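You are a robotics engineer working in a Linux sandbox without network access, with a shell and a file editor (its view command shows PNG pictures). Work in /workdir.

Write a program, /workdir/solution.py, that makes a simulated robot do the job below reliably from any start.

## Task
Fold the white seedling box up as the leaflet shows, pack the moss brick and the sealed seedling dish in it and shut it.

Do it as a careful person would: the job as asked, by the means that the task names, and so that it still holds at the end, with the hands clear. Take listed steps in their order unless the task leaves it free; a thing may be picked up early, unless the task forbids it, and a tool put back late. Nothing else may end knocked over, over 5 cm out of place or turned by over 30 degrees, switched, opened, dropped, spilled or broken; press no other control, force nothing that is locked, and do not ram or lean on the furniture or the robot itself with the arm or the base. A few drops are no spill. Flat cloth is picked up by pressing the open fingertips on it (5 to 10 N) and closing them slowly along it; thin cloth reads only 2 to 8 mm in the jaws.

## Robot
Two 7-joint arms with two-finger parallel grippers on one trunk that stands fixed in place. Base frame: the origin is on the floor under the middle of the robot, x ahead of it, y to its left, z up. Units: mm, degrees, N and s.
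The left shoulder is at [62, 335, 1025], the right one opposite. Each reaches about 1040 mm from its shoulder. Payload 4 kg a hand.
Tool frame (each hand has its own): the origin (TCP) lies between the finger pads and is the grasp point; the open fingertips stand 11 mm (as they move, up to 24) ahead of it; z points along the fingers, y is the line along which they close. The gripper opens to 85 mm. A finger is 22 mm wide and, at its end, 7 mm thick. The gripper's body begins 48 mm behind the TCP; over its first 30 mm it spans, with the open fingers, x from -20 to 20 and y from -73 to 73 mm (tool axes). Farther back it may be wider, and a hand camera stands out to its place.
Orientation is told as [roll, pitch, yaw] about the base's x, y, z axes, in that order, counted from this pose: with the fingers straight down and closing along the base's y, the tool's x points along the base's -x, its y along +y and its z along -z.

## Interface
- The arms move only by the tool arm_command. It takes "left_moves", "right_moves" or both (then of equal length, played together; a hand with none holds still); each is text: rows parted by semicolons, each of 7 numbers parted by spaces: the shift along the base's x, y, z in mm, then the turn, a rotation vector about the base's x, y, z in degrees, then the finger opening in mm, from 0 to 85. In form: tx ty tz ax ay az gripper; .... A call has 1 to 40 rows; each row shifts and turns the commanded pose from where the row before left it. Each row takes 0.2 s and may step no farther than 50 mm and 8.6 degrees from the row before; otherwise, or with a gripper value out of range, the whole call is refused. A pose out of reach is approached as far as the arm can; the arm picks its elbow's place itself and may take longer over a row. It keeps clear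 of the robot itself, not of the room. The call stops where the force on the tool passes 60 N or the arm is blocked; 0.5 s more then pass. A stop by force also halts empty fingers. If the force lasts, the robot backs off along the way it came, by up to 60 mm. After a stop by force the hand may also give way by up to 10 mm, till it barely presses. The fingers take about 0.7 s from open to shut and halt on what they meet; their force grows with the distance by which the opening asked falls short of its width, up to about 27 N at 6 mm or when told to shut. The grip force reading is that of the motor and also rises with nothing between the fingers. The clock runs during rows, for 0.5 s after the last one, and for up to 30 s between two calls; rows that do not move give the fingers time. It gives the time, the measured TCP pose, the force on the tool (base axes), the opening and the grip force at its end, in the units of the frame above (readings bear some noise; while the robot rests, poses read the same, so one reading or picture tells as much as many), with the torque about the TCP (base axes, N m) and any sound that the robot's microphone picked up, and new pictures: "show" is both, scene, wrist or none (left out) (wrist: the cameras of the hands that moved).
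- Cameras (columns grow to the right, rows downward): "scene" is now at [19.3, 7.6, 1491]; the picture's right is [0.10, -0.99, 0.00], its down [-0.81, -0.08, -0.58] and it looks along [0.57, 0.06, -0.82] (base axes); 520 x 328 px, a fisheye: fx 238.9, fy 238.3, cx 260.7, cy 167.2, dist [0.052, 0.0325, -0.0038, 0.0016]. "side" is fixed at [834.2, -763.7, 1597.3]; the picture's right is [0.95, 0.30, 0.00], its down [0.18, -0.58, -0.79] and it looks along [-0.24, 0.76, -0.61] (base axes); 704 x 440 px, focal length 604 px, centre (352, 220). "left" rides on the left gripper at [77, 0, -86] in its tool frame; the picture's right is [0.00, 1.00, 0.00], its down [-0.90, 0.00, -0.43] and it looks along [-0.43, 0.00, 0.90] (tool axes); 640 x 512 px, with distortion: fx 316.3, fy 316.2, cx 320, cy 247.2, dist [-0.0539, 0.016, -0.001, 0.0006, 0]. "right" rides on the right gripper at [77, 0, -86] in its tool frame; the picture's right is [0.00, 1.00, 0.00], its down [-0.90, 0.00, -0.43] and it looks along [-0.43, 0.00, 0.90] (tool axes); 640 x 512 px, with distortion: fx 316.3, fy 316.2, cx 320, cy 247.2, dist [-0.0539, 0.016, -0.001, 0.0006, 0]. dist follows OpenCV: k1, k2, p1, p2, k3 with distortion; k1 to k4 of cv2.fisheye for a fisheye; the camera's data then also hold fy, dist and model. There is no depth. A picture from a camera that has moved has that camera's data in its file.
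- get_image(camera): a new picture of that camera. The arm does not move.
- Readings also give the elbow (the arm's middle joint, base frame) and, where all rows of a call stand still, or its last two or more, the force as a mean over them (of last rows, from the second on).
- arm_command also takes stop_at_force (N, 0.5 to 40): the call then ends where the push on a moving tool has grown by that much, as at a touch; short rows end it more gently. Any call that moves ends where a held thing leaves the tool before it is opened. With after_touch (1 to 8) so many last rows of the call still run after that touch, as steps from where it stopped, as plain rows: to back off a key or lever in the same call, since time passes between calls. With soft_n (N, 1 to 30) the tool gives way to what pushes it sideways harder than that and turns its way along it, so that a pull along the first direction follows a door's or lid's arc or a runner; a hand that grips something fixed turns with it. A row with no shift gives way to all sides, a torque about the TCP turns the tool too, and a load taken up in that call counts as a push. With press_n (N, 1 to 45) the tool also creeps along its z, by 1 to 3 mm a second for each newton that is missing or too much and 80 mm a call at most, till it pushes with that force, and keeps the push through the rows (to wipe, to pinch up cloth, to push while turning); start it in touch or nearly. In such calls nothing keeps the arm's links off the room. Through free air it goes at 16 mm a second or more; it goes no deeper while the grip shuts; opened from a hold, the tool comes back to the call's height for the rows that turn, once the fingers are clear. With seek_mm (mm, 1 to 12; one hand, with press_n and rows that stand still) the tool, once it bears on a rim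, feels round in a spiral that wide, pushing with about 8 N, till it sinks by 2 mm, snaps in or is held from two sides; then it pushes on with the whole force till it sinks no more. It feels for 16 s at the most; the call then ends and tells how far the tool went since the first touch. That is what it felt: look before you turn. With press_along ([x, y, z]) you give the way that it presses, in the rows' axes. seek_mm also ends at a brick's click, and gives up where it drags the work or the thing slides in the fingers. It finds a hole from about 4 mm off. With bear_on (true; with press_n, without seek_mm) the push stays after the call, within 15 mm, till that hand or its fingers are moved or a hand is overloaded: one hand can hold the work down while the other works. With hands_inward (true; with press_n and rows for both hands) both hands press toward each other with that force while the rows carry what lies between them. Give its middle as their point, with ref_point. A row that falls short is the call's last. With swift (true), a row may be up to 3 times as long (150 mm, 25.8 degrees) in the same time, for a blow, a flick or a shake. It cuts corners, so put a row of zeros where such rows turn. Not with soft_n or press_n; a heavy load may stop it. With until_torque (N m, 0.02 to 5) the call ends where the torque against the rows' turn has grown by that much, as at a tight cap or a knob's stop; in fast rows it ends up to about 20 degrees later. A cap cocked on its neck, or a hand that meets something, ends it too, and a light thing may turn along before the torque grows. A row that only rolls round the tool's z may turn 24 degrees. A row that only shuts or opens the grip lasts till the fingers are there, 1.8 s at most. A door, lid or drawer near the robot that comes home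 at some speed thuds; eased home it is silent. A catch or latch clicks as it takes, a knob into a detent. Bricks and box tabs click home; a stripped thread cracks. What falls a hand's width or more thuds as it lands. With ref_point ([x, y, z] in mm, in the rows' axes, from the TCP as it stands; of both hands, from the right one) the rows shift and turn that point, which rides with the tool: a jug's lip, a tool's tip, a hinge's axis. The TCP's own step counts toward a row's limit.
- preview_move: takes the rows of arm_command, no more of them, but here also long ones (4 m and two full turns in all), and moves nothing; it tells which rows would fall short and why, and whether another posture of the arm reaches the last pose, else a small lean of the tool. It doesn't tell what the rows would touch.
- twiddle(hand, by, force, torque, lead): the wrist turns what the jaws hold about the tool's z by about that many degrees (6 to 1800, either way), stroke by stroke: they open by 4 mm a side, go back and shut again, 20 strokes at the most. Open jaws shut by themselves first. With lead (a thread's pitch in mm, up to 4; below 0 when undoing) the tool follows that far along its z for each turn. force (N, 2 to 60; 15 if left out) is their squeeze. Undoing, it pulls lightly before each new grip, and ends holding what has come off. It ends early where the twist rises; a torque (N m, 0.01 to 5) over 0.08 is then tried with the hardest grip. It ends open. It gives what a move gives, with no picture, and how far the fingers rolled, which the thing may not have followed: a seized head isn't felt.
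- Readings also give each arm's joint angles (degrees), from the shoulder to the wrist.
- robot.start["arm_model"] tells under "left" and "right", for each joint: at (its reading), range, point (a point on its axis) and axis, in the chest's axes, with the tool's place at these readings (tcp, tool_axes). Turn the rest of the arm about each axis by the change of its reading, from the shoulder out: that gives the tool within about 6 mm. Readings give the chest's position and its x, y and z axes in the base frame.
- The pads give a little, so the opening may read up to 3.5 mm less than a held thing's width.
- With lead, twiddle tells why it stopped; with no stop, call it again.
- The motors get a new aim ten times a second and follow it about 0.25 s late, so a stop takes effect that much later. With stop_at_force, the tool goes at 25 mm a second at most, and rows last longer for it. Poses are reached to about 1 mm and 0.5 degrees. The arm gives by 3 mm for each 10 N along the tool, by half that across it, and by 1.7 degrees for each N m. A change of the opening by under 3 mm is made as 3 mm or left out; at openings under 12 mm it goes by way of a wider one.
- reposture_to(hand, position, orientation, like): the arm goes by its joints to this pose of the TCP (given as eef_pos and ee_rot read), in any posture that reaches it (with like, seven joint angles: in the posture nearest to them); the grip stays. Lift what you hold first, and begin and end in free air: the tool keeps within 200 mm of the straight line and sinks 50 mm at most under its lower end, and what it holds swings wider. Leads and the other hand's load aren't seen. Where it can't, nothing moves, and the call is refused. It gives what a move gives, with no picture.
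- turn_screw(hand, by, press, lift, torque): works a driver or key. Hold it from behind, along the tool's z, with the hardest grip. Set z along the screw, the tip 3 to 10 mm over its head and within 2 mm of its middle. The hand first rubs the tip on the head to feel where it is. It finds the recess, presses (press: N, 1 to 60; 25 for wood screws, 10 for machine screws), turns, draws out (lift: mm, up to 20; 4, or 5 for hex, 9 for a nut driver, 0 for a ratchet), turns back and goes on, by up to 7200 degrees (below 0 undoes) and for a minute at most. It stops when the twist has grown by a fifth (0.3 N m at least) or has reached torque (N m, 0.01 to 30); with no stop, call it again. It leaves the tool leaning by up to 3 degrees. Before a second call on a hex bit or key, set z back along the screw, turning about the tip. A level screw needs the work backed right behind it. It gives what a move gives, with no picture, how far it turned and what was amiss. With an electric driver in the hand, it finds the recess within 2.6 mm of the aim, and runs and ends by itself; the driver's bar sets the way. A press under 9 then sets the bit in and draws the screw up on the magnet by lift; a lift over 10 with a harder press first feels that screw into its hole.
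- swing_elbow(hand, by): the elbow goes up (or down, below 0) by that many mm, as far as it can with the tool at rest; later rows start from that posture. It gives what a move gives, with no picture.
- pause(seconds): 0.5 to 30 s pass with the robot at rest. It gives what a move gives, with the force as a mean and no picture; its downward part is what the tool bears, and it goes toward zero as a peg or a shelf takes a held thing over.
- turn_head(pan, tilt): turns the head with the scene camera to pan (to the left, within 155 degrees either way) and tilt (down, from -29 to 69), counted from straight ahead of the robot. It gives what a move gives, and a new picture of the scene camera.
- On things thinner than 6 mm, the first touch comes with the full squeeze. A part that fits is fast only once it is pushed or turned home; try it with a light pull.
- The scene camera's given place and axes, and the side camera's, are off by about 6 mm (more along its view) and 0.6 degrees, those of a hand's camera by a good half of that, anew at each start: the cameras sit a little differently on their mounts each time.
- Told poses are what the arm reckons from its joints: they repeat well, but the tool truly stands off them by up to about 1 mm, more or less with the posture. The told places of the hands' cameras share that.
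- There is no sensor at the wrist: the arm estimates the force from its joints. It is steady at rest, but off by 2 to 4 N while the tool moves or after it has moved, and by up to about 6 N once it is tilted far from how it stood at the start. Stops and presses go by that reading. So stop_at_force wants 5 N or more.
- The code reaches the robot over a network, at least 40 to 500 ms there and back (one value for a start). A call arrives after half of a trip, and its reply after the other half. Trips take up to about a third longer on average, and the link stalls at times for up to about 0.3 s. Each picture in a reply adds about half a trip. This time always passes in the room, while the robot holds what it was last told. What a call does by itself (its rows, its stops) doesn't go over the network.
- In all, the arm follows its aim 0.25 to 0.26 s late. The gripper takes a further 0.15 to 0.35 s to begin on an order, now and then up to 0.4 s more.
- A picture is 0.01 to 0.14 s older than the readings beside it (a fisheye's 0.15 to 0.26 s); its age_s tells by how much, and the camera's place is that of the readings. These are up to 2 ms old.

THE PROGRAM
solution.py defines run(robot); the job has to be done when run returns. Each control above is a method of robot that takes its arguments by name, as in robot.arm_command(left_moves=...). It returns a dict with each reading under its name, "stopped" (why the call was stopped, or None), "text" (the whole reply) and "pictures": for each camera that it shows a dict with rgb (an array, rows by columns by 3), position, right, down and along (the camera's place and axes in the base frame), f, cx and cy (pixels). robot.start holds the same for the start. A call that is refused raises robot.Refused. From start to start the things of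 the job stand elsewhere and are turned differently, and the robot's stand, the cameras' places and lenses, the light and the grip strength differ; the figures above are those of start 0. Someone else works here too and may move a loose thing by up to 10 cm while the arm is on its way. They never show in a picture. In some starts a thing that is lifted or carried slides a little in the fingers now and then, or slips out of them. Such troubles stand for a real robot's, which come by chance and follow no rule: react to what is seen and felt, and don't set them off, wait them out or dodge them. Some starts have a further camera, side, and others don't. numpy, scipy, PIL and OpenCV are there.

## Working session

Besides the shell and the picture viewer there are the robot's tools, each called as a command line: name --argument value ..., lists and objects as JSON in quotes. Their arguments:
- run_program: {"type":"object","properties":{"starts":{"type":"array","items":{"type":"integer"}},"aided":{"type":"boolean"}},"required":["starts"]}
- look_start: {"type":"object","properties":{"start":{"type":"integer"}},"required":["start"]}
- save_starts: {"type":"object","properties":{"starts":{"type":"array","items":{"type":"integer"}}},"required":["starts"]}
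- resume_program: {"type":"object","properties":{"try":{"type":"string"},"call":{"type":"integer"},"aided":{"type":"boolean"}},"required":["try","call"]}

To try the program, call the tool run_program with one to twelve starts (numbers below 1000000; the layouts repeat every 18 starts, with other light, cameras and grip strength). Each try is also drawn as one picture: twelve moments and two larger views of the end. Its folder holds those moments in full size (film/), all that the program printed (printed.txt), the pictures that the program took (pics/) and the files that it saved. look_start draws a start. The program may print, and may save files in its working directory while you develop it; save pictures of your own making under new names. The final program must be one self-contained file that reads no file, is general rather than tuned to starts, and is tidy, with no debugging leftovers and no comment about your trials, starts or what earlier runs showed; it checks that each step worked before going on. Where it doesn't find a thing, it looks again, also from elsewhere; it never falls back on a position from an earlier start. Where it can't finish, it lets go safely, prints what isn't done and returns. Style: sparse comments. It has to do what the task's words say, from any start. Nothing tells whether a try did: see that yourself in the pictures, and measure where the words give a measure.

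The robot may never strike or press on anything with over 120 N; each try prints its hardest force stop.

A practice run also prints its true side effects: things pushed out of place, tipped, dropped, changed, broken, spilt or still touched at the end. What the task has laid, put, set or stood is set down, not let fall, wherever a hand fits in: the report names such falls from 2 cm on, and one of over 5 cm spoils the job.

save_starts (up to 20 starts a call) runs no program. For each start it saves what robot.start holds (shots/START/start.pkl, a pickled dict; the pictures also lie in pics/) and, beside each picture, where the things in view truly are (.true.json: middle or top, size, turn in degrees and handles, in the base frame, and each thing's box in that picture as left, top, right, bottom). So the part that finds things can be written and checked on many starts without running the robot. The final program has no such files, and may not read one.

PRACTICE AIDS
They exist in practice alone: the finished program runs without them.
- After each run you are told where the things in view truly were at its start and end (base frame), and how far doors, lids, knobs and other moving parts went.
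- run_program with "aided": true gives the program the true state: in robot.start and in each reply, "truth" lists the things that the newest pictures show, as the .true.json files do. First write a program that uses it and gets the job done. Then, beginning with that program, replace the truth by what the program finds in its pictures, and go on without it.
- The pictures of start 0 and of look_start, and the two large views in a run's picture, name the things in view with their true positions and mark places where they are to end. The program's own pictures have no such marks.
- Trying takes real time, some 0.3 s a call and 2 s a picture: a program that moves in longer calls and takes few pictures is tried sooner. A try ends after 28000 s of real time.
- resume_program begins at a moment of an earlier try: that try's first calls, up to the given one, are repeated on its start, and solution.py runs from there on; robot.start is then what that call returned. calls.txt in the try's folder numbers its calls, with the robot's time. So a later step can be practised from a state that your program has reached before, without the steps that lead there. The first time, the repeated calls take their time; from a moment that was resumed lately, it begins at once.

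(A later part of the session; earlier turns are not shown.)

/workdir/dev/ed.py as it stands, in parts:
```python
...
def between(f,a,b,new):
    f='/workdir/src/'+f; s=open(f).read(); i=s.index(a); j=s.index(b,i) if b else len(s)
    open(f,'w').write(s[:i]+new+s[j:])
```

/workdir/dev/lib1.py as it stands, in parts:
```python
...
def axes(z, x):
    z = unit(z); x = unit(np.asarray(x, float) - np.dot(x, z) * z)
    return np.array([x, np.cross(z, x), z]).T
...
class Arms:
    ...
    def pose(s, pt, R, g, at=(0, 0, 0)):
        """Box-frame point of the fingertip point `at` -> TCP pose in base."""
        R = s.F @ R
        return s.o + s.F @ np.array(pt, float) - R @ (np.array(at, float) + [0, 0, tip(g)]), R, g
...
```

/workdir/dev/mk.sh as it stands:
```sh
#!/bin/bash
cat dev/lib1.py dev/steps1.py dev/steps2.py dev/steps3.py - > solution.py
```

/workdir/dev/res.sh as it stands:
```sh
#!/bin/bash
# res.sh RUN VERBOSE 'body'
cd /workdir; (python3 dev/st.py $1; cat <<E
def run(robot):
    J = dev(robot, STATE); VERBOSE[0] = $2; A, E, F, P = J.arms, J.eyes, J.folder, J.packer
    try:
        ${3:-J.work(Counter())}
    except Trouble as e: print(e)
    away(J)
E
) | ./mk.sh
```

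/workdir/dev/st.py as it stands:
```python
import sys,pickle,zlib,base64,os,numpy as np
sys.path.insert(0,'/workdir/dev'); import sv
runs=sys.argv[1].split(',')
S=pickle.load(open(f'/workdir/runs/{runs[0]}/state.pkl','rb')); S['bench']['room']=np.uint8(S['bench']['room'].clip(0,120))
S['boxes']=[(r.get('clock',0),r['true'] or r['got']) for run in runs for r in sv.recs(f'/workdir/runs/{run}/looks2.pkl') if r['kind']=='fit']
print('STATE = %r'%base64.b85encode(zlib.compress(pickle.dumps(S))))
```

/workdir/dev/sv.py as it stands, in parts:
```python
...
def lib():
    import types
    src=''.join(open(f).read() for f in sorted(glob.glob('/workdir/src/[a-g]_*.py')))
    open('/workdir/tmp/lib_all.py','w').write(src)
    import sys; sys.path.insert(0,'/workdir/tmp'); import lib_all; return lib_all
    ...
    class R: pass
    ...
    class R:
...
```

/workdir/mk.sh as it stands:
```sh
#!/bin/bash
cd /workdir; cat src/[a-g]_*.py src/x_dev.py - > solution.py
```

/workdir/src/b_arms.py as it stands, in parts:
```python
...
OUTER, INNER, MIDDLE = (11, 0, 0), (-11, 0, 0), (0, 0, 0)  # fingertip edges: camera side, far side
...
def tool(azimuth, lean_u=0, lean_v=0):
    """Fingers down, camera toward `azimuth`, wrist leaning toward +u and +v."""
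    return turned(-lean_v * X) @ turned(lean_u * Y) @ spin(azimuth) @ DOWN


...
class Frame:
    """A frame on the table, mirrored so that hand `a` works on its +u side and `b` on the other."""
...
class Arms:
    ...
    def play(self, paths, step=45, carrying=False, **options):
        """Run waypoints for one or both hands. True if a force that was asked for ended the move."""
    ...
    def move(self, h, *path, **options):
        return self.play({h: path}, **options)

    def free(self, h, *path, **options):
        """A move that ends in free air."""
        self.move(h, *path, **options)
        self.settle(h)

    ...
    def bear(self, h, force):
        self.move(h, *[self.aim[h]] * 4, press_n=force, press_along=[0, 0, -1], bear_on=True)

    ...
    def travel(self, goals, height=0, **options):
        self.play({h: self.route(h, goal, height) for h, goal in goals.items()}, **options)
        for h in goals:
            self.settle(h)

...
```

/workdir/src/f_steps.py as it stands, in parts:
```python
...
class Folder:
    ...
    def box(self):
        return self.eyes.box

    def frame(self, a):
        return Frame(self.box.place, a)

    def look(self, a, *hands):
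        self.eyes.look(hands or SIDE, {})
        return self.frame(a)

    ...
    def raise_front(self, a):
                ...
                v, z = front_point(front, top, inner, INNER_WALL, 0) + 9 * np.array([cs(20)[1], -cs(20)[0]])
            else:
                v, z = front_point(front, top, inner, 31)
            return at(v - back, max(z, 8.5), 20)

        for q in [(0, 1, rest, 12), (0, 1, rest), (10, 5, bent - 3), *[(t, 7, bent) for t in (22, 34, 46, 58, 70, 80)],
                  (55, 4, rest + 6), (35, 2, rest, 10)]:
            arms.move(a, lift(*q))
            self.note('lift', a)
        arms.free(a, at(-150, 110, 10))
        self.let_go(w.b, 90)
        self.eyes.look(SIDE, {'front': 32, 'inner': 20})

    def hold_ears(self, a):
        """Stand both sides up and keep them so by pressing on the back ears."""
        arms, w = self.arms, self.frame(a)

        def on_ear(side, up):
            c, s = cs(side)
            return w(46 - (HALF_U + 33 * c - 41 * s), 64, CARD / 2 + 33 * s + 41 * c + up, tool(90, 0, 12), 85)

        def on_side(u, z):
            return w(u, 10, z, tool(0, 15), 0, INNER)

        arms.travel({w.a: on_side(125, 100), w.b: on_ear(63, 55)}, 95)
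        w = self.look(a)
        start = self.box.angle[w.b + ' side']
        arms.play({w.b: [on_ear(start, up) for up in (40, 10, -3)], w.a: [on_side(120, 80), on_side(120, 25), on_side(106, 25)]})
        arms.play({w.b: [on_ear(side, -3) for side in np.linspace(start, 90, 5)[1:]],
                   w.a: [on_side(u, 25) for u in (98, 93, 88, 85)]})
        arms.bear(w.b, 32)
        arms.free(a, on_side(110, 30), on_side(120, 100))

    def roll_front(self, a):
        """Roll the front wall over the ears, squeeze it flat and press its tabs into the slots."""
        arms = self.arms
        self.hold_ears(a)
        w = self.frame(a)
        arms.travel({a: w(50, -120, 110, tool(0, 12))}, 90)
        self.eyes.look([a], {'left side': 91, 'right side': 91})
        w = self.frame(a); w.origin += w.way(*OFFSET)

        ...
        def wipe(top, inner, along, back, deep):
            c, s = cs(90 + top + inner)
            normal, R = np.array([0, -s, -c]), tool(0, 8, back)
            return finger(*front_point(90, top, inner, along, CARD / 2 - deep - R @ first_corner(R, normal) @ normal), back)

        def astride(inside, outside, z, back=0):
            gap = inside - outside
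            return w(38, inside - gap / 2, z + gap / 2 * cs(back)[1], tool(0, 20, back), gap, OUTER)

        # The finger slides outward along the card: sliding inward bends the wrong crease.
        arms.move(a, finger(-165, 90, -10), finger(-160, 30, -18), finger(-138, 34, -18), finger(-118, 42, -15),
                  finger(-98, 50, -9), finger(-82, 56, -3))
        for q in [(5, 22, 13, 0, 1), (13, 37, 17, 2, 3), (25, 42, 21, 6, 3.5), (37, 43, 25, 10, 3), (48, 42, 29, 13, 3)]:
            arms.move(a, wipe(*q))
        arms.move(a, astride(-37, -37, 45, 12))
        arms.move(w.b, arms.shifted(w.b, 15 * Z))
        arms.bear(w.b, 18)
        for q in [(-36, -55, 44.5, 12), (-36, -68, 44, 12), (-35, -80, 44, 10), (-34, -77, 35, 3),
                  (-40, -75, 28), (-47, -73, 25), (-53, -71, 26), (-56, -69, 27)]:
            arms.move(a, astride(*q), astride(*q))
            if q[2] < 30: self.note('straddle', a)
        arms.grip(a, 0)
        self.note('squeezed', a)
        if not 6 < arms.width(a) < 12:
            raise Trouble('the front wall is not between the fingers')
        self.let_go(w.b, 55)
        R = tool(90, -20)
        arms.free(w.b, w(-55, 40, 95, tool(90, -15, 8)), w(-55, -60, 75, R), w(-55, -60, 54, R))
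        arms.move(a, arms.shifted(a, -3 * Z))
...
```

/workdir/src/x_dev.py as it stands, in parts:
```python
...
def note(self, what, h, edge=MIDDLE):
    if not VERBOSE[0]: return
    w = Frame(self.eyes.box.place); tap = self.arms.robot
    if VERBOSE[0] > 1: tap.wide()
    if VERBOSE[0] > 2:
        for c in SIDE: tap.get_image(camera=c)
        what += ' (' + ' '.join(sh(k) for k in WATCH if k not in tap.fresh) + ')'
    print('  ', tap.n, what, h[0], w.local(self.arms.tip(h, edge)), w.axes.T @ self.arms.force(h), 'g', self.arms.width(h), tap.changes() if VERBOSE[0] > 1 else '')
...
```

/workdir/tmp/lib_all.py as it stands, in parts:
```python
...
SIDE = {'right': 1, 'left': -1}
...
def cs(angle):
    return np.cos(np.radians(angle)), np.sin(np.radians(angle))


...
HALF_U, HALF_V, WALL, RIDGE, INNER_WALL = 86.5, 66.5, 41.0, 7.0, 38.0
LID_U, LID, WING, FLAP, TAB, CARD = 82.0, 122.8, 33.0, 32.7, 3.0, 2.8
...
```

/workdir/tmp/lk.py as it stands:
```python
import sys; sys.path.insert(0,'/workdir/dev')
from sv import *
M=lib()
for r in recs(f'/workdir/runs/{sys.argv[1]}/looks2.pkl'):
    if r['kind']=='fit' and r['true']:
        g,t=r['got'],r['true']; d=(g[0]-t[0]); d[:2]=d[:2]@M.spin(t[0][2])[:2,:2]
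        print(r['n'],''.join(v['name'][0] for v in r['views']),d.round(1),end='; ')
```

run_program --starts '[20,22,29,33]' --aided true

```text
start 20: the program ran to its end; ended at 1041 s after 403 calls; force stops 0; side effects: none; picture: runs/099_start20/film.png
truly, at the start (base frame, mm): white seedling box middle [450.0, -210.0, 741.0], turned -100.0 degrees; moss brick middle [593.0, -421.0, 748.0], turned 22.0 degrees; white seedling box inside top [452.0, -211.0, 743.0], turned -100.0 degrees; sealed seedling dish middle [388.0, -416.0, 748.0], turned 162.0 degrees; black gauge tube middle [425.0, -670.0, 762.0], turned 90.0 degrees; orange float middle [355.0, -670.0, 773.0], turned 90.0 degrees; clear dome middle [555.0, -590.0, 790.0], turned -90.0 degrees; red vent plug middle [395.0, -600.0, 750.0], turned 90.0 degrees; red vent plug middle [395.0, -535.0, 750.0], turned 90.0 degrees; white seedling box left front ear middle [380.0, -90.0, 741.0], turned to -0.0 degrees (shut 90.0, open 0.0); white seedling box left side middle [468.0, -105.0, 741.0], turned to 0.0 degrees (shut 90.0, open 0.0); white seedling box wall top middle [340.0, -192.0, 741.0], turned to -0.0 degrees (shut 90.0, open 0.0); white seedling box front wall middle [364.0, -196.0, 741.0], turned to -0.0 degrees (shut 90.0, open 0.0); white seedling box inner wall middle [317.0, -188.0, 741.0], turned to 0.0 degrees (shut 90.0, open 0.0); green water tray middle [475.0, -840.0, 757.0], turned -90.0 degrees; white seedling box left back ear middle [553.0, -120.0, 741.0], turned to 0.0 degrees (shut 90.0, open 0.0)
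truly, at the end (base frame, mm): white seedling box middle [515.0, -211.0, 741.0], turned -36.0 degrees; moss brick middle [593.0, -421.0, 748.0], turned 22.0 degrees; white seedling box inside top [516.0, -210.0, 743.0], turned -36.0 degrees; sealed seedling dish middle [388.0, -416.0, 748.0], turned 162.0 degrees; white seedling box inner wall middle [467.0, -277.0, 795.0], turned to 70.0 degrees (shut 90.0, open 0.0); white seedling box wall top middle [460.0, -287.0, 777.0], turned to 9.0 degrees (shut 90.0, open 0.0); white seedling box right front ear middle [533.0, -304.0, 769.0], turned to 86.4 degrees (shut 90.0, open 0.0); white seedling box front wall middle [468.0, -275.0, 758.0], turned to 52.1 degrees (shut 90.0, open 0.0); white seedling box left front ear middle [417.0, -220.0, 772.0], turned to 86.6 degrees (shut 90.0, open 0.0); red vent plug middle [395.0, -535.0, 750.0], turned 90.0 degrees; clear dome middle [555.0, -590.0, 790.0], turned -90.0 degrees; red vent plug middle [395.0, -600.0, 750.0], turned 90.0 degrees; white seedling box right side middle [590.0, -266.0, 761.0], turned to 70.3 degrees (shut 90.0, open 0.0); white seedling box left side middle [436.0, -154.0, 759.0], turned to 60.4 degrees (shut 90.0, open 0.0); white seedling box right back ear middle [611.0, -200.0, 769.0], turned to 84.7 degrees (shut 90.0, open 0.0); orange float middle [355.0, -670.0, 773.0], turned 90.0 degrees
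truly, parts that move: white seedling box left front ear turns from 90 (shut) to 0 (open) degrees: -0 at the start, -0 to 129.2 on the way, 86.6 at the end; white seedling box left side turns from 90 (shut) to 0 (open) degrees: 0 at the start, 0 to 133 on the way, 60.4 at the end; white seedling box wall top turns from 90 (shut) to 0 (open) degrees: -0 at the start, -0 to 23.1 on the way, 9 at the end; white seedling box front wall turns from 90 (shut) to 0 (open) degrees: -0 at the start, -0.2 to 91 on the way, 52.1 at the end; white seedling box inner wall turns from 90 (shut) to 0 (open) degrees: 0 at the start, 0 to 122.3 on the way, 70 at the end; white seedling box left back ear turns from 90 (shut) to 0 (open) degrees: 0 at the start, 0 to 101.6 on the way, 80.8 at the end; white seedling box right side turns from 90 (shut) to 0 (open) degrees: 0 at the start, 0 to 134.1 on the way, 70.3 at the end; white seedling box right front ear turns from 90 (shut) to 0 (open) degrees: -0 at the start, -0.2 to 90.5 on the way, 86.4 at the end
survey [ 449.6 -210.6 -100. ] [-0.4 -0.6 -0. ] [-3.  1.] [-2.  4.]
18 fold_side l
   33 @450,-210,-100 ls 69 | {'ls': (48, 69)}
53 fold_side r
   69 @506,-208,-35 rs 70
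69 fold_ears r
   82 @507,-211,-35 rbe 86 rfe 86 rs 57
82 fold_ears l
   85  | {'ls': (77, 69)}
   95 lbe 86 lfe 87 ls 54
95 raise_front r
   108 @509,-211,-35 INN 19
   123 FRO 37 TOP 2
123 roll_front r
   132 @510,-204,-41 lbe 89 ls 70 rbe 90 rs 92 | {'ls': (78, 70)}
Setback: the front wall is not between the fingers
   168 FRO 52 INN 70 lbe 87 ls 60 rbe 86 rs 70 TOP 9 | {'FRO': (74, 52), 'INN': (38, 70)}
178 roll_front r
   187 @513,-206,-40 ls 69 rfe 88 rs 92 | {'ls': (77, 69)}
Setback: the front wall is not between the fingers
   223 FRO 41 INN 66 ls 54 rfe 86 rs 70
233 roll_front r
   242 @512,-207,-38 ls 69 rs 92 | {'ls': (76, 69)}
Setback: the front wall is not between the fingers
   278 FRO 52 INN 70 lbe 82 ls 64 rs 70
288 roll_front r
   297 @513,-203,-42 lbe 101 ls 92 rbe 88 rfe 88 rs 92 | {'lbe': (81, 101)}
Setback: the front wall is not between the fingers
   333 FRO 41 INN 66 lbe 87 ls 59 rbe 86 rfe 86 rs 70
343 roll_front r
   352 @513,-209,-38 ls 69 rs 92 | {'ls': (77, 69)}
Setback: the front wall is not between the fingers
   388 @513,-212,-37 FRO 52 INN 70 lbe 81 ls 60 rs 70
Not done: lock the front wall, raise the back wall, fold in the right wing, fold in the left wing, fold in the flap, pack the moss brick, pack the seedling dish, shut the lid

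start 22: the program ran to its end; ended at 868 s after 403 calls; force stops 0; side effects: none; picture: runs/099_start22/film.png
truly, at the start (base frame, mm): white seedling box middle [535.0, -4.0, 741.0], turned -8.0 degrees; moss brick middle [497.0, -197.0, 748.0], turned -144.0 degrees; white seedling box inside top [536.0, -2.0, 743.0], turned -8.0 degrees; sealed seedling dish middle [643.0, -217.0, 748.0], turned 85.0 degrees; white seedling box lid middle [559.0, 164.0, 741.0], turned to -0.0 degrees (shut 90.0, open 0.0); white seedling box back wall middle [547.0, 83.0, 741.0], turned to -0.0 degrees (shut 90.0, open 0.0); white seedling box left lid wing middle [463.0, 180.0, 741.0], turned to 0.0 degrees (shut 90.0, open 0.0); white seedling box left back ear middle [441.0, 97.0, 741.0], turned to 0.0 degrees (shut 90.0, open 0.0); white seedling box lid flap middle [569.0, 241.0, 741.0], turned to 0.0 degrees (shut 90.0, open 0.0); white seedling box right lid wing middle [655.0, 153.0, 741.0], turned to 0.0 degrees (shut 90.0, open 0.0); white seedling box right back ear middle [653.0, 67.0, 741.0], turned to 0.0 degrees (shut 90.0, open 0.0); white seedling box left side middle [429.0, 11.0, 741.0], turned to 0.0 degrees (shut 90.0, open 0.0); white seedling box right side middle [641.0, -18.0, 741.0], turned to 0.0 degrees (shut 90.0, open 0.0); box leaflet middle [779.0, 263.0, 873.0], turned -47.0 degrees; white seedling box front wall middle [523.0, -90.0, 741.0], turned to -0.0 degrees (shut 90.0, open 0.0); white seedling box left front ear middle [417.0, -77.0, 741.0], turned to -0.0 degrees (shut 90.0, open 0.0)
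truly, at the end (base frame, mm): white seedling box middle [533.0, -22.0, 741.0], turned -37.0 degrees; moss brick middle [497.0, -197.0, 748.0], turned -144.0 degrees; white seedling box inside top [534.0, -21.0, 743.0], turned -37.0 degrees; sealed seedling dish middle [643.0, -217.0, 748.0], turned 85.0 degrees; white seedling box inner wall middle [480.0, -92.0, 790.0], turned to 57.6 degrees (shut 90.0, open 0.0); white seedling box left lid wing middle [560.0, 174.0, 742.0], turned to 0.0 degrees (shut 90.0, open 0.0); white seedling box wall top middle [473.0, -101.0, 771.0], turned to 30.0 degrees (shut 90.0, open 0.0); white seedling box right front ear middle [549.0, -116.0, 770.0], turned to 86.5 degrees (shut 90.0, open 0.0); red vent plug middle [693.0, -276.0, 750.0], turned 135.0 degrees; white seedling box front wall middle [483.0, -87.0, 755.0], turned to 40.3 degrees (shut 90.0, open 0.0); white seedling box left back ear middle [515.0, 74.0, 769.0], turned to 86.0 degrees (shut 90.0, open 0.0); red vent plug middle [739.0, -322.0, 750.0], turned 135.0 degrees
truly, parts that move: white seedling box lid turns from 90 (shut) to 0 (open) degrees: -0 at the start, -0.2 to -0 on the way, -0.1 at the end; white seedling box back wall turns from 90 (shut) to 0 (open) degrees: -0 at the start, -0.5 to 5 on the way, 0.1 at the end; white seedling box left lid wing turns from 90 (shut) to 0 (open) degrees: 0 at the start, 0 to 0 on the way, 0 at the end; white seedling box left back ear turns from 90 (shut) to 0 (open) degrees: 0 at the start, 0 to 117.7 on the way, 86 at the end; white seedling box lid flap turns from 90 (shut) to 0 (open) degrees: 0 at the start, 0 to 0 on the way, -0 at the end; white seedling box right lid wing turns from 90 (shut) to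 0 (open) degrees: 0 at the start, 0 to 0.2 on the way, 0.2 at the end; white seedling box right back ear turns from 90 (shut) to 0 (open) degrees: 0 at the start, -0.1 to 92.6 on the way, 85.4 at the end; white seedling box left side turns from 90 (shut) to 0 (open) degrees: 0 at the start, 0 to 132.7 on the way, 68 at the end
survey [536.1  -4.8  -7.6] [ 1.1 -0.8  0.4] [1. 1.] [-1.  1.]
   27 @539,13,-8 
27 fold_side l
   42 @541,14,-8 
42 fold_side l
   57 @544,14,-8 ls 68
77 fold_side r
   92 @486,44,-41 rs 68
92 fold_ears r
   105 rbe 86 rfe 86 rs 58
105 fold_ears l
   118 lbe 86 lfe 86 ls 52
118 raise_front r
   131 @489,45,-41 INN 19
   146 FRO 36 TOP 2
146 roll_front r
   155 @488,47,-44 lbe 94 ls 92 rbe 82 rs 92 | {'lbe': (85, 94)}
   183 @490,45,-44 FRO 52 INN 69 lbe 86 lfe 84 ls 71 rfe 84 rs 71 TOP 37 | ERR the box is not as expected | {'FRO': (89, 52), 'TOP': (90, 37), 'INN': (89, 69), 'rs': (92, 71), 'ls': (92, 71), 'lbe': (94, 86)}
183 roll_front r
   192 @489,47,-46 BAC 3 lfe 86 rbe 80 rfe 88 rs 92 | {'TOP': (44, 37)}
Setback: the front wall is not between the fingers
   229 @487,43,-46 BAC 0 FRO 41 INN 58 ls 52 rfe 86 rs 69 TOP 30
   232  | {'FRO': (34, 41), 'TOP': (80, 30), 'INN': (8, 58)}
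239 roll_front r
   248 @528,-20,-38 lbe 90 ls 92 rbe 73 rs 92
Setback: the front wall is not between the fingers
   284 lbe 86 ls 68 rs 69
284 fold_ears r
   297 rbe 89 rs 55
297 roll_front r
   306 @529,-12,-45 lbe 105 ls 92 rbe 91 rs 92 | {'lbe': (87, 105)}
Setback: the front wall is not between the fingers
  STOP 328 stopped in row 3 (left hand): the held thing left the tool; the commanded pose is now the 
   343 @529,-24,-44 lbe 86 ls 64 rbe 87 rs 66
353 roll_front r
   362 @533,-22,-37 lbe 93 ls 92 rbe 85 rs 92
Setback: the front wall is not between the fingers
   398 lbe 86 ls 68 rs 69
Not done: lock the front wall, raise the back wall, fold in the right wing, fold in the left wing, fold in the flap, pack the moss brick, pack the seedling dish, shut the lid

start 29: the program ran to its end; ended at 805 s after 368 calls; force stops 2, the hardest at 60 N; side effects: none; picture: runs/099_start29/film.png
truly, at the start (base frame, mm): white seedling box middle [498.0, 238.0, 741.0], turned -63.0 degrees; moss brick middle [588.0, 35.0, 748.0], turned 18.0 degrees; white seedling box inside top [499.0, 239.0, 743.0], turned -63.0 degrees; sealed seedling dish middle [785.0, 162.0, 748.0], turned -120.0 degrees; white seedling box left back ear middle [525.0, 373.0, 741.0], turned to 0.0 degrees (shut 90.0, open 0.0); white seedling box left side middle [448.0, 333.0, 741.0], turned to 0.0 degrees (shut 90.0, open 0.0); white seedling box left lid wing middle [605.0, 403.0, 741.0], turned to 0.0 degrees (shut 90.0, open 0.0); white seedling box left front ear middle [370.0, 292.0, 741.0], turned to -0.0 degrees (shut 90.0, open 0.0); white seedling box back wall middle [575.0, 278.0, 741.0], turned to -0.0 degrees (shut 90.0, open 0.0); white seedling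 box lid middle [648.0, 316.0, 741.0], turned to -0.0 degrees (shut 90.0, open 0.0); box leaflet middle [771.0, 498.0, 873.0], turned -45.0 degrees; white seedling box front wall middle [420.0, 198.0, 741.0], turned to -0.0 degrees (shut 90.0, open 0.0); white seedling box wall top middle [399.0, 186.0, 741.0], turned to -0.0 degrees (shut 90.0, open 0.0); white seedling box inner wall middle [378.0, 176.0, 741.0], turned to 0.0 degrees (shut 90.0, open 0.0); white seedling box lid flap middle [717.0, 352.0, 741.0], turned to 0.0 degrees (shut 90.0, open 0.0); white seedling box right back ear middle [624.0, 183.0, 741.0], turned to 0.0 degrees (shut 90.0, open 0.0)
truly, at the end (base frame, mm): white seedling box middle [509.0, 252.0, 741.0], turned -77.0 degrees; moss brick middle [588.0, 35.0, 748.0], turned 18.0 degrees; white seedling box inside top [511.0, 252.0, 743.0], turned -77.0 degrees; sealed seedling dish middle [785.0, 162.0, 748.0], turned -120.0 degrees; white seedling box left front ear middle [429.0, 305.0, 770.0], turned to 84.3 degrees (shut 90.0, open 0.0); white seedling box inner wall middle [423.0, 232.0, 795.0], turned to 73.1 degrees (shut 90.0, open 0.0); white seedling box left side middle [488.0, 343.0, 761.0], turned to 68.6 degrees (shut 90.0, open 0.0); white seedling box wall top middle [415.0, 230.0, 775.0], turned to -1.5 degrees (shut 90.0, open 0.0); white seedling box left back ear middle [560.0, 338.0, 769.0], turned to 76.0 degrees (shut 90.0, open 0.0); white seedling box front wall middle [431.0, 233.0, 757.0], turned to 48.3 degrees (shut 90.0, open 0.0); white seedling box right front ear middle [459.0, 168.0, 770.0], turned to 80.9 degrees (shut 90.0, open 0.0); white seedling box back wall middle [594.0, 271.0, 741.0],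 turned to 0.0 degrees (shut 90.0, open 0.0); white seedling box right side middle [530.0, 160.0, 761.0], turned to 69.0 degrees (shut 90.0, open 0.0); white seedling box left lid wing middle [655.0, 385.0, 742.0], turned to 1.2 degrees (shut 90.0, open 0.0); white seedling box right back ear middle [601.0, 195.0, 767.0], turned to 54.6 degrees (shut 90.0, open 0.0); white seedling box lid middle [674.0, 290.0, 742.0], turned to 0.1 degrees (shut 90.0, open 0.0)
truly, parts that move: white seedling box left back ear turns from 90 (shut) to 0 (open) degrees: 0 at the start, -0.7 to 88.6 on the way, 76 at the end; white seedling box left side turns from 90 (shut) to 0 (open) degrees: 0 at the start, 0 to 134.5 on the way, 68.6 at the end; white seedling box left lid wing turns from 90 (shut) to 0 (open) degrees: 0 at the start, 0 to 1.3 on the way, 1.2 at the end; white seedling box left front ear turns from 90 (shut) to 0 (open) degrees: -0 at the start, -0.7 to 106 on the way, 84.3 at the end; white seedling box back wall turns from 90 (shut) to 0 (open) degrees: -0 at the start, -0.1 to 5.6 on the way, 0 at the end; white seedling box lid turns from 90 (shut) to 0 (open) degrees: -0 at the start, -0.3 to 0.3 on the way, 0.1 at the end; white seedling box front wall turns from 90 (shut) to 0 (open) degrees: -0 at the start, -0.2 to 92 on the way, 48.3 at the end; white seedling box wall top turns from 90 (shut) to 0 (open) degrees: -0 at the start, -3.6 to 25.1 on the way, -1.5 at the end
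survey [497.1 238.8 -62.6] [-0.9  0.8  0.4] [-2.  1.] [-3.  2.]
   27 @439,184,-62 
27 fold_side r
   42 rs 69
52 fold_side l
   67 @490,217,-80 ls 69
67 fold_ears r
   80 rbe 86 rfe 86 rs 56
80 fold_ears l
   93 @492,219,-80 lbe 86 lfe 86 ls 54
93 raise_front r
   106 @498,220,-80 INN 21
   121 FRO 35 TOP 2
121 roll_front r
   130 @494,226,-82 BAC 3 ls 69 rbe 81 rfe 88 rs 92 | off [ 0.4  2.7 -0.9]
  STOP 146 stopped in row 2 (right hand): the held thing left the tool; the commanded pose is now the
  STOP 148 stopped in row 2 (right hand): the held thing left the tool; the commanded pose is now the
Setback: the front wall is not between the fingers
   169 @492,219,-82 BAC 0 FRO 52 INN 38 lbe 83 ls 57 rfe 86 rs 70 TOP 10 | {'FRO': (65, 52), 'INN': (24, 38)}
169 roll_front r
   178 @493,224,-85 lbe 88 lfe 88 ls 92 rbe 77 rfe 88 rs 92
Setback: the front wall is not between the fingers
   215 @491,222,-85 INN 76 lfe 86 ls 69 rfe 86 rs 70 | {'FRO': (76, 52), 'INN': (24, 76)}
225 roll_front r
   234 @486,221,-84 lbe 85 lfe 88 ls 92 rbe 68 rfe 88 rs 92 | {'rbe': (78, 68)}
Setback: the front wall is not between the fingers
   271 @466,240,-92 FRO 48 lbe 76 lfe 86 ls 69 rbe 53 rfe 81 rs 66
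281 fold_ears r
  STOP 289 stopped in row 17 (right hand): the arm was blocked; the commanded pose is now the measure
Setback: stopped in row 17 (right hand): the arm was blocked; the commanded pose is now the measured one
  STOP 293 stopped in row 3 (left hand): the held thing left the tool; the commanded pose is now the 
   308 @510,249,-68 rs 69 TOP -1
318 fold_ears r
  STOP 326 stopped in row 8 (left hand): the force on the tool passed its limit at 60 N (the readings
Setback: stopped in row 8 (left hand): the force on the tool passed its limit at 60 N (the readings are from after the stop); the commanded pose is now the measured one
   344 @494,228,-85 FRO 53
354 fold_ears r
  STOP 362 stopped in row 9 (left hand): the force on the tool passed its limit at 60 N (the readings
Setback: stopped in row 9 (left hand): the force on the tool passed its limit at 60 N (the readings are from after the stop); the commanded pose is now the measured one
Not done: fold in the right ears, fold in the left ears, lock the front wall, raise the back wall, fold in the right wing, fold in the left wing, fold in the flap, pack the moss brick, pack the seedling dish, shut the lid

start 33: the program ran to its end; ended at 596 s after 290 calls; force stops 0; side effects: none; picture: runs/099_start33/film.png
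truly, at the start (base frame, mm): white seedling box middle [420.0, 136.0, 741.0], turned -107.0 degrees; moss brick middle [512.0, -130.0, 748.0], turned -8.0 degrees; white seedling box inside top [421.0, 135.0, 743.0], turned -107.0 degrees; sealed seedling dish middle [668.0, -118.0, 748.0], turned 83.0 degrees; white seedling box left back ear middle [534.0, 212.0, 741.0], turned to 0.0 degrees (shut 90.0, open 0.0); white seedling box left side middle [452.0, 238.0, 741.0], turned to 0.0 degrees (shut 90.0, open 0.0); white seedling box back wall middle [503.0, 110.0, 741.0], turned to -0.0 degrees (shut 90.0, open 0.0); white seedling box left lid wing middle [613.0, 177.0, 741.0], turned to 0.0 degrees (shut 90.0, open 0.0); red vent plug middle [445.0, -235.0, 750.0], turned 90.0 degrees; white seedling box left front ear middle [367.0, 264.0, 741.0], turned to -0.0 degrees (shut 90.0, open 0.0); white seedling box lid middle [581.0, 85.0, 741.0], turned to -0.0 degrees (shut 90.0, open 0.0); white seedling box front wall middle [336.0, 162.0, 741.0], turned to -0.0 degrees (shut 90.0, open 0.0); red vent plug middle [445.0, -300.0, 750.0], turned 90.0 degrees; white seedling box wall top middle [313.0, 169.0, 741.0], turned to -0.0 degrees (shut 90.0, open 0.0); clear dome middle [605.0, -290.0, 790.0], turned -90.0 degrees; white seedling box right back ear middle [470.0, 8.0, 741.0], turned to 0.0 degrees (shut 90.0, open 0.0)
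truly, at the end (base frame, mm): white seedling box middle [426.0, 89.0, 741.0], turned -49.0 degrees; moss brick middle [404.0, 118.0, 751.0], turned -49.0 degrees; white seedling box inside top [427.0, 90.0, 743.0], turned -49.0 degrees; sealed seedling dish middle [457.0, 57.0, 751.0], turned 114.0 degrees; orange float middle [405.0, -370.0, 773.0], turned 90.0 degrees; black gauge tube middle [475.0, -370.0, 762.0], turned 90.0 degrees; red vent plug middle [445.0, -300.0, 750.0], turned 90.0 degrees; red vent plug middle [445.0, -235.0, 750.0], turned 90.0 degrees; clear dome middle [605.0, -290.0, 790.0], turned -90.0 degrees; green water tray middle [525.0, -540.0, 757.0], turned -90.0 degrees; white seedling box left back ear middle [432.0, 178.0, 762.0], turned to 89.2 degrees (shut 90.0, open 0.0); white seedling box left lid wing middle [376.0, 154.0, 768.0], turned to 90.2 degrees (shut 90.0, open 0.0); white seedling box left side middle [369.0, 155.0, 762.0], turned to 88.9 degrees (shut 90.0, open 0.0); white seedling box back wall middle [477.0, 133.0, 762.0], turned to 86.8 degrees (shut 90.0, open 0.0); white seedling box lid middle [431.0, 94.0, 783.0], turned to 92.8 degrees (shut 90.0, open 0.0); white seedling box left front ear middle [338.0, 94.0, 762.0], turned to 89.5 degrees (shut 90.0, open 0.0)
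truly, parts that move: white seedling box left back ear turns from 90 (shut) to 0 (open) degrees: 0 at the start, -0.7 to 94.8 on the way, 89.2 at the end; white seedling box left side turns from 90 (shut) to 0 (open) degrees: 0 at the start, 0 to 134.5 on the way, 88.9 at the end; white seedling box back wall turns from 90 (shut) to 0 (open) degrees: -0 at the start, -0.2 to 90.6 on the way, 86.8 at the end; white seedling box left lid wing turns from 90 (shut) to 0 (open) degrees: 0 at the start, 0 to 172 on the way, 90.2 at the end; white seedling box left front ear turns from 90 (shut) to 0 (open) degrees: -0 at the start, -0.8 to 90.3 on the way, 89.5 at the end; white seedling box lid turns from 90 (shut) to 0 (open) degrees: -0 at the start, -0.2 to 92.8 on the way, 92.8 at the end; white seedling box front wall turns from 90 (shut) to 0 (open) degrees: -0 at the start, -0.2 to 90.8 on the way, 89.2 at the end; white seedling box wall top turns from 90 (shut) to 0 (open) degrees: -0 at the start, -0 to 89.2 on the way, 88.6 at the end
survey [ 419.6  135.8 -107.5] [-0.4 -0.2 -0.5] [-2.  2.] [-2.  2.]
18 fold_side l
   33 @421,136,-107 ls 69 | {'ls': (49, 69)}
43 fold_side r
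   58 @531,125,-85 rs 68 | {'rs': (48, 68)}
58 fold_ears r
   71 rbe 86 rfe 87 rs 54
71 fold_ears l
   84 lbe 86 lfe 86 ls 56
84 raise_front r
   97 @537,125,-85 INN 19
   112 FRO 37 TOP 2
112 roll_front r
   121 @540,130,-90 BAC 2 lbe 92 ls 92 rbe 83 rs 92
  !! 144 heard: click, click
   149 @542,130,-90 BAC -0 FRO 89 INN 90 lbe 86 lfe 90 ls 89 rbe 86 rfe 90 rs 89 TOP 89
159 raise_back r
   171 @427,89,-75 BAC 34
171 fold_wing r
   186 rw 90
186 fold_wing l
   201 lw 91
201 fold_flap r
   217 FLA 46
217 set_tray_down r
232 pack 
   left 0.0 -50.26813167392683 0
   236 moss brick [ 514.5 -128.   172. ] 0.78 off [2.5 2. ] 0 z 8
   246 moss brick [408.7 120.2 130. ] 0.57 off [0.7 1.2] 0 z 11
246 pack 
   right 100.0 130.01005520862537 -10
   249 seedling dish [ 669.  -114.5    0. ] 0.90 off [1.  3.5] -83 z 8
   259 seedling dish [459.   60.8   0. ] 0.80 off [-1.   3.8] 67 z 11
259 shut_lid r
   285 @426,89,-49 BAC 87 FLA 86 lbe 89 LID 93 rbe 89 | {'FLA': (63, 86)}
The box is folded, packed and shut.
```

```bash
cd /workdir; python3 - <<'E'
import sys; sys.path.insert(0,'dev'); from ed import *
between('f_steps.py','    def hold_ears(','    def roll_front(','''    def hold_ears(self, a):
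        """Stand both sides up and keep them so by pressing on the back ears, first on one, then on both."""
        arms, w = self.arms, self.frame(a)

        def on_ear(side, up, tilt=13):
            c, s = cs(side)
            return w(42 * s - 34 * c - HALF_U - 4.5, 64, CARD / 2 + 34 * s + 42 * c + up, tool(90, -tilt, 12), 85, (0, -49.5, 0))

        def on_side(u, z):
            return w(u, 22, z, tool(0, 22), 0, INNER)

        arms.travel({w.a: on_side(135, 100), w.b: on_ear(63, 55)}, 95)
        w = self.look(a)
        start = self.box.angle[w.b + ' side']
        arms.play({w.b: [on_ear(start, up) for up in (40, 10, -2)], w.a: [on_side(125, 80), on_side(125, 30), on_side(118, 30)]})
        arms.move(w.b, *[on_ear(side, -2) for side in np.linspace(start, 90, 5)[1:]], on_ear(90, -8))
        self.note('one ear', w.b, (0, 49.5 * -SIDE[a], 0))
        arms.move(a, *[on_side(u, 30) for u in (106, 98, 92, 87, 83)])
        self.note('pushed', a, INNER)
        arms.move(w.b, on_ear(90, -8, 6), on_ear(90, -7, 0))
        arms.bear(w.b, 32)
        arms.free(a, on_side(110, 35), on_side(120, 100))
        self.note('both %s' % (w.axes.T @ arms.reply[w.b + '_moment']), w.b)

''')
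sub('f_steps.py',"            arms.move(a, wipe(*q))\n","            arms.move(a, wipe(*q)); self.note('wipe', a)\n","if q[2] < 30: self.note","self.note")
E
python3 - <<'E'
import sys; sys.path.insert(0,'/workdir/dev'); import sv; M=sv.lib()
import numpy as np
w=M.Frame((0,0,0),'right'); R=M.tool(90,-13,12); print(R@[0,-49.5,0])
E
python3 tmp/lk.py 099_start22 | tr ';' '\n' | sed -n 21,27p;  dev/res.sh 099_start22 2 "F.roll_front('right')"
```

```text
[-48.23  -2.32 -10.89]
 118 rl [ 0.1 -0.   0.9]
 121 rl [ 0.  -0.4  0.7]
 126 rl [-0.4 -0.8  0.7]
 131 r [ 0.3 -0.9  0.6]
 146 rl [ 0.2 -0.   0.7]
 149 rl [1.3 0.2 0.6]
 155 r [-0.9  1.7  0.2]
```

resume_program --try "runs/099_start22" --call 146 --aided true

```text
start 22: the program ran to its end; ended at 368 s after 49 calls; force stops 0; side effects: seedling box front is still touched; seedling box inner is still touched; seedling box right back ear is still touched; picture: runs/100_start22/film.png
truly, at the start (base frame, mm): white seedling box middle [535.0, -4.0, 741.0], turned -8.0 degrees; moss brick middle [497.0, -197.0, 748.0], turned -144.0 degrees; white seedling box inside top [536.0, -2.0, 743.0], turned -8.0 degrees; sealed seedling dish middle [643.0, -217.0, 748.0], turned 85.0 degrees; white seedling box lid middle [559.0, 164.0, 741.0], turned to -0.0 degrees (shut 90.0, open 0.0); white seedling box back wall middle [547.0, 83.0, 741.0], turned to -0.0 degrees (shut 90.0, open 0.0); white seedling box left lid wing middle [463.0, 180.0, 741.0], turned to 0.0 degrees (shut 90.0, open 0.0); white seedling box left back ear middle [441.0, 97.0, 741.0], turned to 0.0 degrees (shut 90.0, open 0.0); white seedling box lid flap middle [569.0, 241.0, 741.0], turned to 0.0 degrees (shut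 90.0, open 0.0); white seedling box right lid wing middle [655.0, 153.0, 741.0], turned to 0.0 degrees (shut 90.0, open 0.0); white seedling box right back ear middle [653.0, 67.0, 741.0], turned to 0.0 degrees (shut 90.0, open 0.0); white seedling box left side middle [429.0, 11.0, 741.0], turned to 0.0 degrees (shut 90.0, open 0.0); white seedling box right side middle [641.0, -18.0, 741.0], turned to 0.0 degrees (shut 90.0, open 0.0); box leaflet middle [779.0, 263.0, 873.0], turned -47.0 degrees; white seedling box front wall middle [523.0, -90.0, 741.0], turned to -0.0 degrees (shut 90.0, open 0.0); white seedling box left front ear middle [417.0, -77.0, 741.0], turned to -0.0 degrees (shut 90.0, open 0.0)
truly, at the end (base frame, mm): white seedling box middle [484.0, 53.0, 741.0], turned -43.0 degrees; moss brick middle [497.0, -197.0, 748.0], turned -144.0 degrees; white seedling box inside top [485.0, 54.0, 743.0], turned -43.0 degrees; sealed seedling dish middle [643.0, -217.0, 748.0], turned 85.0 degrees; white seedling box back wall middle [543.0, 117.0, 742.0], turned to 0.6 degrees (shut 90.0, open 0.0); white seedling box wall top middle [437.0, 2.0, 786.0], turned to 23.0 degrees (shut 90.0, open 0.0); white seedling box inner wall middle [451.0, 17.0, 795.0], turned to 54.7 degrees (shut 90.0, open 0.0); white seedling box right front ear middle [485.0, -34.0, 761.0], turned to 90.4 degrees (shut 90.0, open 0.0); white seedling box front wall middle [438.0, 3.0, 762.0], turned to 84.7 degrees (shut 90.0, open 0.0); white seedling box right back ear middle [572.0, 56.0, 761.0], turned to 93.7 degrees (shut 90.0, open 0.0); white seedling box left back ear middle [476.0, 149.0, 768.0], turned to 85.7 degrees (shut 90.0, open 0.0); white seedling box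 right side middle [547.0, -5.0, 762.0], turned to 92.3 degrees (shut 90.0, open 0.0); white seedling box lid middle [599.0, 178.0, 742.0], turned to -0.5 degrees (shut 90.0, open 0.0); white seedling box left front ear middle [392.0, 54.0, 769.0], turned to 92.2 degrees (shut 90.0, open 0.0); white seedling box left side middle [416.0, 116.0, 761.0], turned to 72.0 degrees (shut 90.0, open 0.0); white seedling box right lid wing middle [672.0, 114.0, 742.0], turned to 0.0 degrees (shut 90.0, open 0.0)
truly, parts that move: white seedling box lid turns from 90 (shut) to 0 (open) degrees: -0 at the start, -0.5 to -0 on the way, -0.5 at the end; white seedling box back wall turns from 90 (shut) to 0 (open) degrees: -0 at the start, -0.1 to 6.6 on the way, 0.6 at the end; white seedling box left lid wing turns from 90 (shut) to 0 (open) degrees: 0 at the start, 0 to 0 on the way, 0 at the end; white seedling box left back ear turns from 90 (shut) to 0 (open) degrees: 0 at the start, 0 to 88.5 on the way, 85.7 at the end; white seedling box lid flap turns from 90 (shut) to 0 (open) degrees: 0 at the start, 0 to 0 on the way, 0 at the end; white seedling box right lid wing turns from 90 (shut) to 0 (open) degrees: 0 at the start, 0 to 0 on the way, 0 at the end; white seedling box right back ear turns from 90 (shut) to 0 (open) degrees: 0 at the start, -0.1 to 93.7 on the way, 93.7 at the end; white seedling box left side turns from 90 (shut) to 0 (open) degrees: 0 at the start, 0 to 132.7 on the way, 72 at the end
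   4 @489,45,-41 FRO 36 INN 19 lbe 86 lfe 86 ls 52 rbe 86 rfe 86 rs 58 TOP 2
   7 one ear l [-49.3  63.5  30.4] [-0.4 -0.   3.8] g 86.1 ls 92
   9 pushed r [82.3 21.  30.5] [ 0.7 -1.6  1.3] g 0.0 @479,53,-41 lbe 88 rs 74
   13 both [-0.1 -1.2  0. ] l [ 9.5 65.9 23.6] [-1.6 -0.9 30.6] g 83.2 @481,50,-41 lbe 86 ls 68 rs 92
   18 wipe r [ 27.  -69.3  65.6] [ 1.7 -2.5  0.6] g 0.0 BAC 6 FRO 89 INN 23 lfe 89 rfe 90 TOP 4
   20 wipe r [ 27.1 -62.   64.1] [  0.7 -14.1   7. ] g 0.0 FRO 91 INN 29 lfe 98 TOP 20
   22 wipe r [ 26.1 -45.4  61.8] [ 0.6 -2.3  5.1] g 0.0 @483,54,-42 BAC 1 INN 35 lfe 102 TOP 26
   24 wipe r [ 26.5 -40.   57.4] [ 1.6 -7.9  7.1] g 0.0 INN 42 lfe 106 ls 71 TOP 30
   26 wipe r [ 26.7 -35.9  57.2] [  0.2 -18.8  18.2] g 0.0 INN 44 rbe 83
   31 straddle r [ 26.9 -41.2  55.5] [ 0.8  1.2 10.3] g 19.2 INN 54 lfe 110 ls 75 rbe 93
   33 straddle r [ 26.9 -48.   55.6] [0.3 2.2 7.8] g 32.6 INN 56
   35 straddle r [ 27.3 -54.   55.3] [0.9 1.9 6.8] g 45.4 INN 58
   37 straddle r [ 26.  -49.4  48.3] [-1.1  3.8 12. ] g 44.5 FRO 87 INN 65 lfe 106
   39 straddle r [ 25.7 -51.8  43.3] [-1.1  1.1 20.1] g 39.0 INN 73 ls 78 TOP 25
   41 straddle r [ 26.4 -57.6  34.4] [-1.3 -1.7 10.5] g 30.4 FRO 89 INN 57 lfe 98 ls 73 TOP 21
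   43 straddle r [ 26.4 -59.6  34.6] [-1.7 -0.4  7.2] g 30.4 FRO 86 lfe 95
  STOP 44 stopped in row 2 (right hand): the held thing left the tool; the commanded pose is now the
   46 straddle r [ 26.4 -60.5  36.1] [-1.5 -0.3 11. ] g 30.4 INN 52 lfe 92
   48 squeezed r [ 26.6 -60.9  35.7] [-1.4 -0.4 10.5] g 30.4 
the front wall is not between the fingers
```

```bash
cd /workdir; python3 - <<'E'
import sys; sys.path.insert(0,'dev'); from ed import *
sub('f_steps.py',"""        arms.move(w.b, *[on_ear(side, -2) for side in np.linspace(start, 90, 5)[1:]], on_ear(90, -8))
        self.note('one ear', w.b, (0, 49.5 * -SIDE[a], 0))
""","""        arms.move(w.b, *[on_ear(side, -2) for side in np.linspace(start, 90, 5)[1:]])
        self.note('one ear', w.b, (0, 49.5 * -SIDE[a], 0))
        arms.bear(w.b, 22)
        self.note('one ear', w.b, (0, 49.5 * -SIDE[a], 0)); arms.robot.get_image(camera=w.b); arms.robot.get_image(camera=w.a)
""","""        arms.move(w.b, on_ear(90, -8, 6), on_ear(90, -7, 0))
        arms.bear(w.b, 32)
""","""        sunk = arms.aim[w.b].p - on_ear(90, 0).p
        arms.move(w.b, *[pose._replace(p=pose.p + sunk) for pose in (on_ear(90, 0, 6), on_ear(90, 0, 0))], press_n=22, press_along=[0, 0, -1])
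        arms.bear(w.b, 32)
""")
E
dev/res.sh 099_start22 2 "F.hold_ears('right'); A.robot.get_image(camera='left'); A.robot.get_image(camera='right')"
```

```text
(no output)
```

resume_program --try "runs/099_start22" --call 146 --aided true

```text
start 22: the program ran to its end; ended at 340 s after 20 calls; force stops 0; side effects: seedling box right back ear is still touched; seedling box left back ear is still touched; picture: runs/101_start22/film.png
truly, at the start (base frame, mm): white seedling box middle [535.0, -4.0, 741.0], turned -8.0 degrees; moss brick middle [497.0, -197.0, 748.0], turned -144.0 degrees; white seedling box inside top [536.0, -2.0, 743.0], turned -8.0 degrees; sealed seedling dish middle [643.0, -217.0, 748.0], turned 85.0 degrees; white seedling box lid middle [559.0, 164.0, 741.0], turned to -0.0 degrees (shut 90.0, open 0.0); white seedling box back wall middle [547.0, 83.0, 741.0], turned to -0.0 degrees (shut 90.0, open 0.0); white seedling box left lid wing middle [463.0, 180.0, 741.0], turned to 0.0 degrees (shut 90.0, open 0.0); white seedling box left back ear middle [441.0, 97.0, 741.0], turned to 0.0 degrees (shut 90.0, open 0.0); white seedling box lid flap middle [569.0, 241.0, 741.0], turned to 0.0 degrees (shut 90.0, open 0.0); white seedling box right lid wing middle [655.0, 153.0, 741.0], turned to 0.0 degrees (shut 90.0, open 0.0); white seedling box right back ear middle [653.0, 67.0, 741.0], turned to 0.0 degrees (shut 90.0, open 0.0); white seedling box left side middle [429.0, 11.0, 741.0], turned to 0.0 degrees (shut 90.0, open 0.0); white seedling box right side middle [641.0, -18.0, 741.0], turned to 0.0 degrees (shut 90.0, open 0.0); box leaflet middle [779.0, 263.0, 873.0], turned -47.0 degrees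; white seedling box front wall middle [523.0, -90.0, 741.0], turned to -0.0 degrees (shut 90.0, open 0.0); white seedling box left front ear middle [417.0, -77.0, 741.0], turned to -0.0 degrees (shut 90.0, open 0.0)
truly, at the end (base frame, mm): white seedling box middle [489.0, 45.0, 741.0], turned -41.0 degrees; moss brick middle [497.0, -197.0, 748.0], turned -144.0 degrees; white seedling box inside top [490.0, 46.0, 743.0], turned -41.0 degrees; sealed seedling dish middle [643.0, -217.0, 748.0], turned 85.0 degrees; white seedling box back wall middle [546.0, 111.0, 741.0], turned to 0.4 degrees (shut 90.0, open 0.0); white seedling box right back ear middle [578.0, 52.0, 761.0], turned to 89.5 degrees (shut 90.0, open 0.0); white seedling box left back ear middle [479.0, 139.0, 767.0], turned to 86.2 degrees (shut 90.0, open 0.0); white seedling box right side middle [554.0, -11.0, 762.0], turned to 92.4 degrees (shut 90.0, open 0.0); white seedling box lid middle [599.0, 173.0, 742.0], turned to -0.0 degrees (shut 90.0, open 0.0); white seedling box left side middle [420.0, 105.0, 762.0], turned to 75.5 degrees (shut 90.0, open 0.0); white seedling box right lid wing middle [675.0, 111.0, 742.0], turned to 0.0 degrees (shut 90.0, open 0.0); white seedling box right front ear middle [493.0, -43.0, 761.0], turned to 88.1 degrees (shut 90.0, open 0.0); white seedling box left lid wing middle [528.0, 238.0, 742.0], turned to 0.0 degrees (shut 90.0, open 0.0); white seedling box front wall middle [434.0, -19.0, 754.0], turned to 35.3 degrees (shut 90.0, open 0.0); white seedling box left front ear middle [396.0, 39.0, 768.0], turned to 86.2 degrees (shut 90.0, open 0.0); white seedling box wall top middle [422.0, -33.0, 767.0], turned to 2.0 degrees (shut 90.0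, open 0.0)
truly, parts that move: white seedling box lid turns from 90 (shut) to 0 (open) degrees: -0 at the start, -0 to -0 on the way, -0 at the end; white seedling box back wall turns from 90 (shut) to 0 (open) degrees: -0 at the start, -0 to 0.4 on the way, 0.4 at the end; white seedling box left lid wing turns from 90 (shut) to 0 (open) degrees: 0 at the start, 0 to 0 on the way, 0 at the end; white seedling box left back ear turns from 90 (shut) to 0 (open) degrees: 0 at the start, 0 to 90.7 on the way, 86.2 at the end; white seedling box lid flap turns from 90 (shut) to 0 (open) degrees: 0 at the start, 0 to 0 on the way, 0 at the end; white seedling box right lid wing turns from 90 (shut) to 0 (open) degrees: 0 at the start, 0 to 0 on the way, 0 at the end; white seedling box right back ear turns from 90 (shut) to 0 (open) degrees: 0 at the start, 0 to 90.5 on the way, 89.5 at the end; white seedling box left side turns from 90 (shut) to 0 (open) degrees: 0 at the start, 0 to 92.3 on the way, 75.5 at the end
   4 @489,45,-41 FRO 36 INN 19 lbe 86 lfe 86 ls 52 rbe 86 rfe 86 rs 58 TOP 2
   7 one ear l [-49.5  63.5  33.5] [-0.5 -0.5  0.7] g 85.8 ls 92
   9 one ear l [-48.1  64.2  23.1] [-1.1  0.2 11.1] g 84.8 lbe 90
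   13 pushed r [88.1 20.7 31.8] [ 5.1 -0.7  3.7] g 0.0 rs 88
   17 both [-0.1 -1.1  0. ] l [ 9.7 65.4 12. ] [-2.3  0.4 30.3] g 81.3 lbe 86 ls 76 rbe 90 rs 92
```

```bash
cd /workdir; ls runs/101_start22/pics/*.png; python3 - <<'E'
import cv2,glob,numpy as np
f=sorted(glob.glob('/workdir/runs/101_start22/pics/*left.png')+glob.glob('/workdir/runs/101_start22/pics/*right.png'))[-4:]
print(f); I=[cv2.imread(x) for x in f]
cv2.imwrite('/workdir/tmp/a.png',np.vstack([np.hstack(I[:2]),np.hstack(I[2:])]))
E
```

```text
runs/101_start22/pics/178_left.png
runs/101_start22/pics/179_scene.png
runs/101_start22/pics/181_right.png
runs/101_start22/pics/182_left.png
runs/101_start22/pics/185_scene.png
runs/101_start22/pics/187_scene.png
runs/101_start22/pics/188_left.png
runs/101_start22/pics/189_right.png
runs/101_start22/pics/191_scene.png
runs/101_start22/pics/195_scene.png
runs/101_start22/pics/196_left.png
runs/101_start22/pics/197_right.png
runs/101_start22/pics/198_scene.png
['/workdir/runs/101_start22/pics/188_left.png', '/workdir/runs/101_start22/pics/189_right.png', '/workdir/runs/101_start22/pics/196_left.png', '/workdir/runs/101_start22/pics/197_right.png']
```

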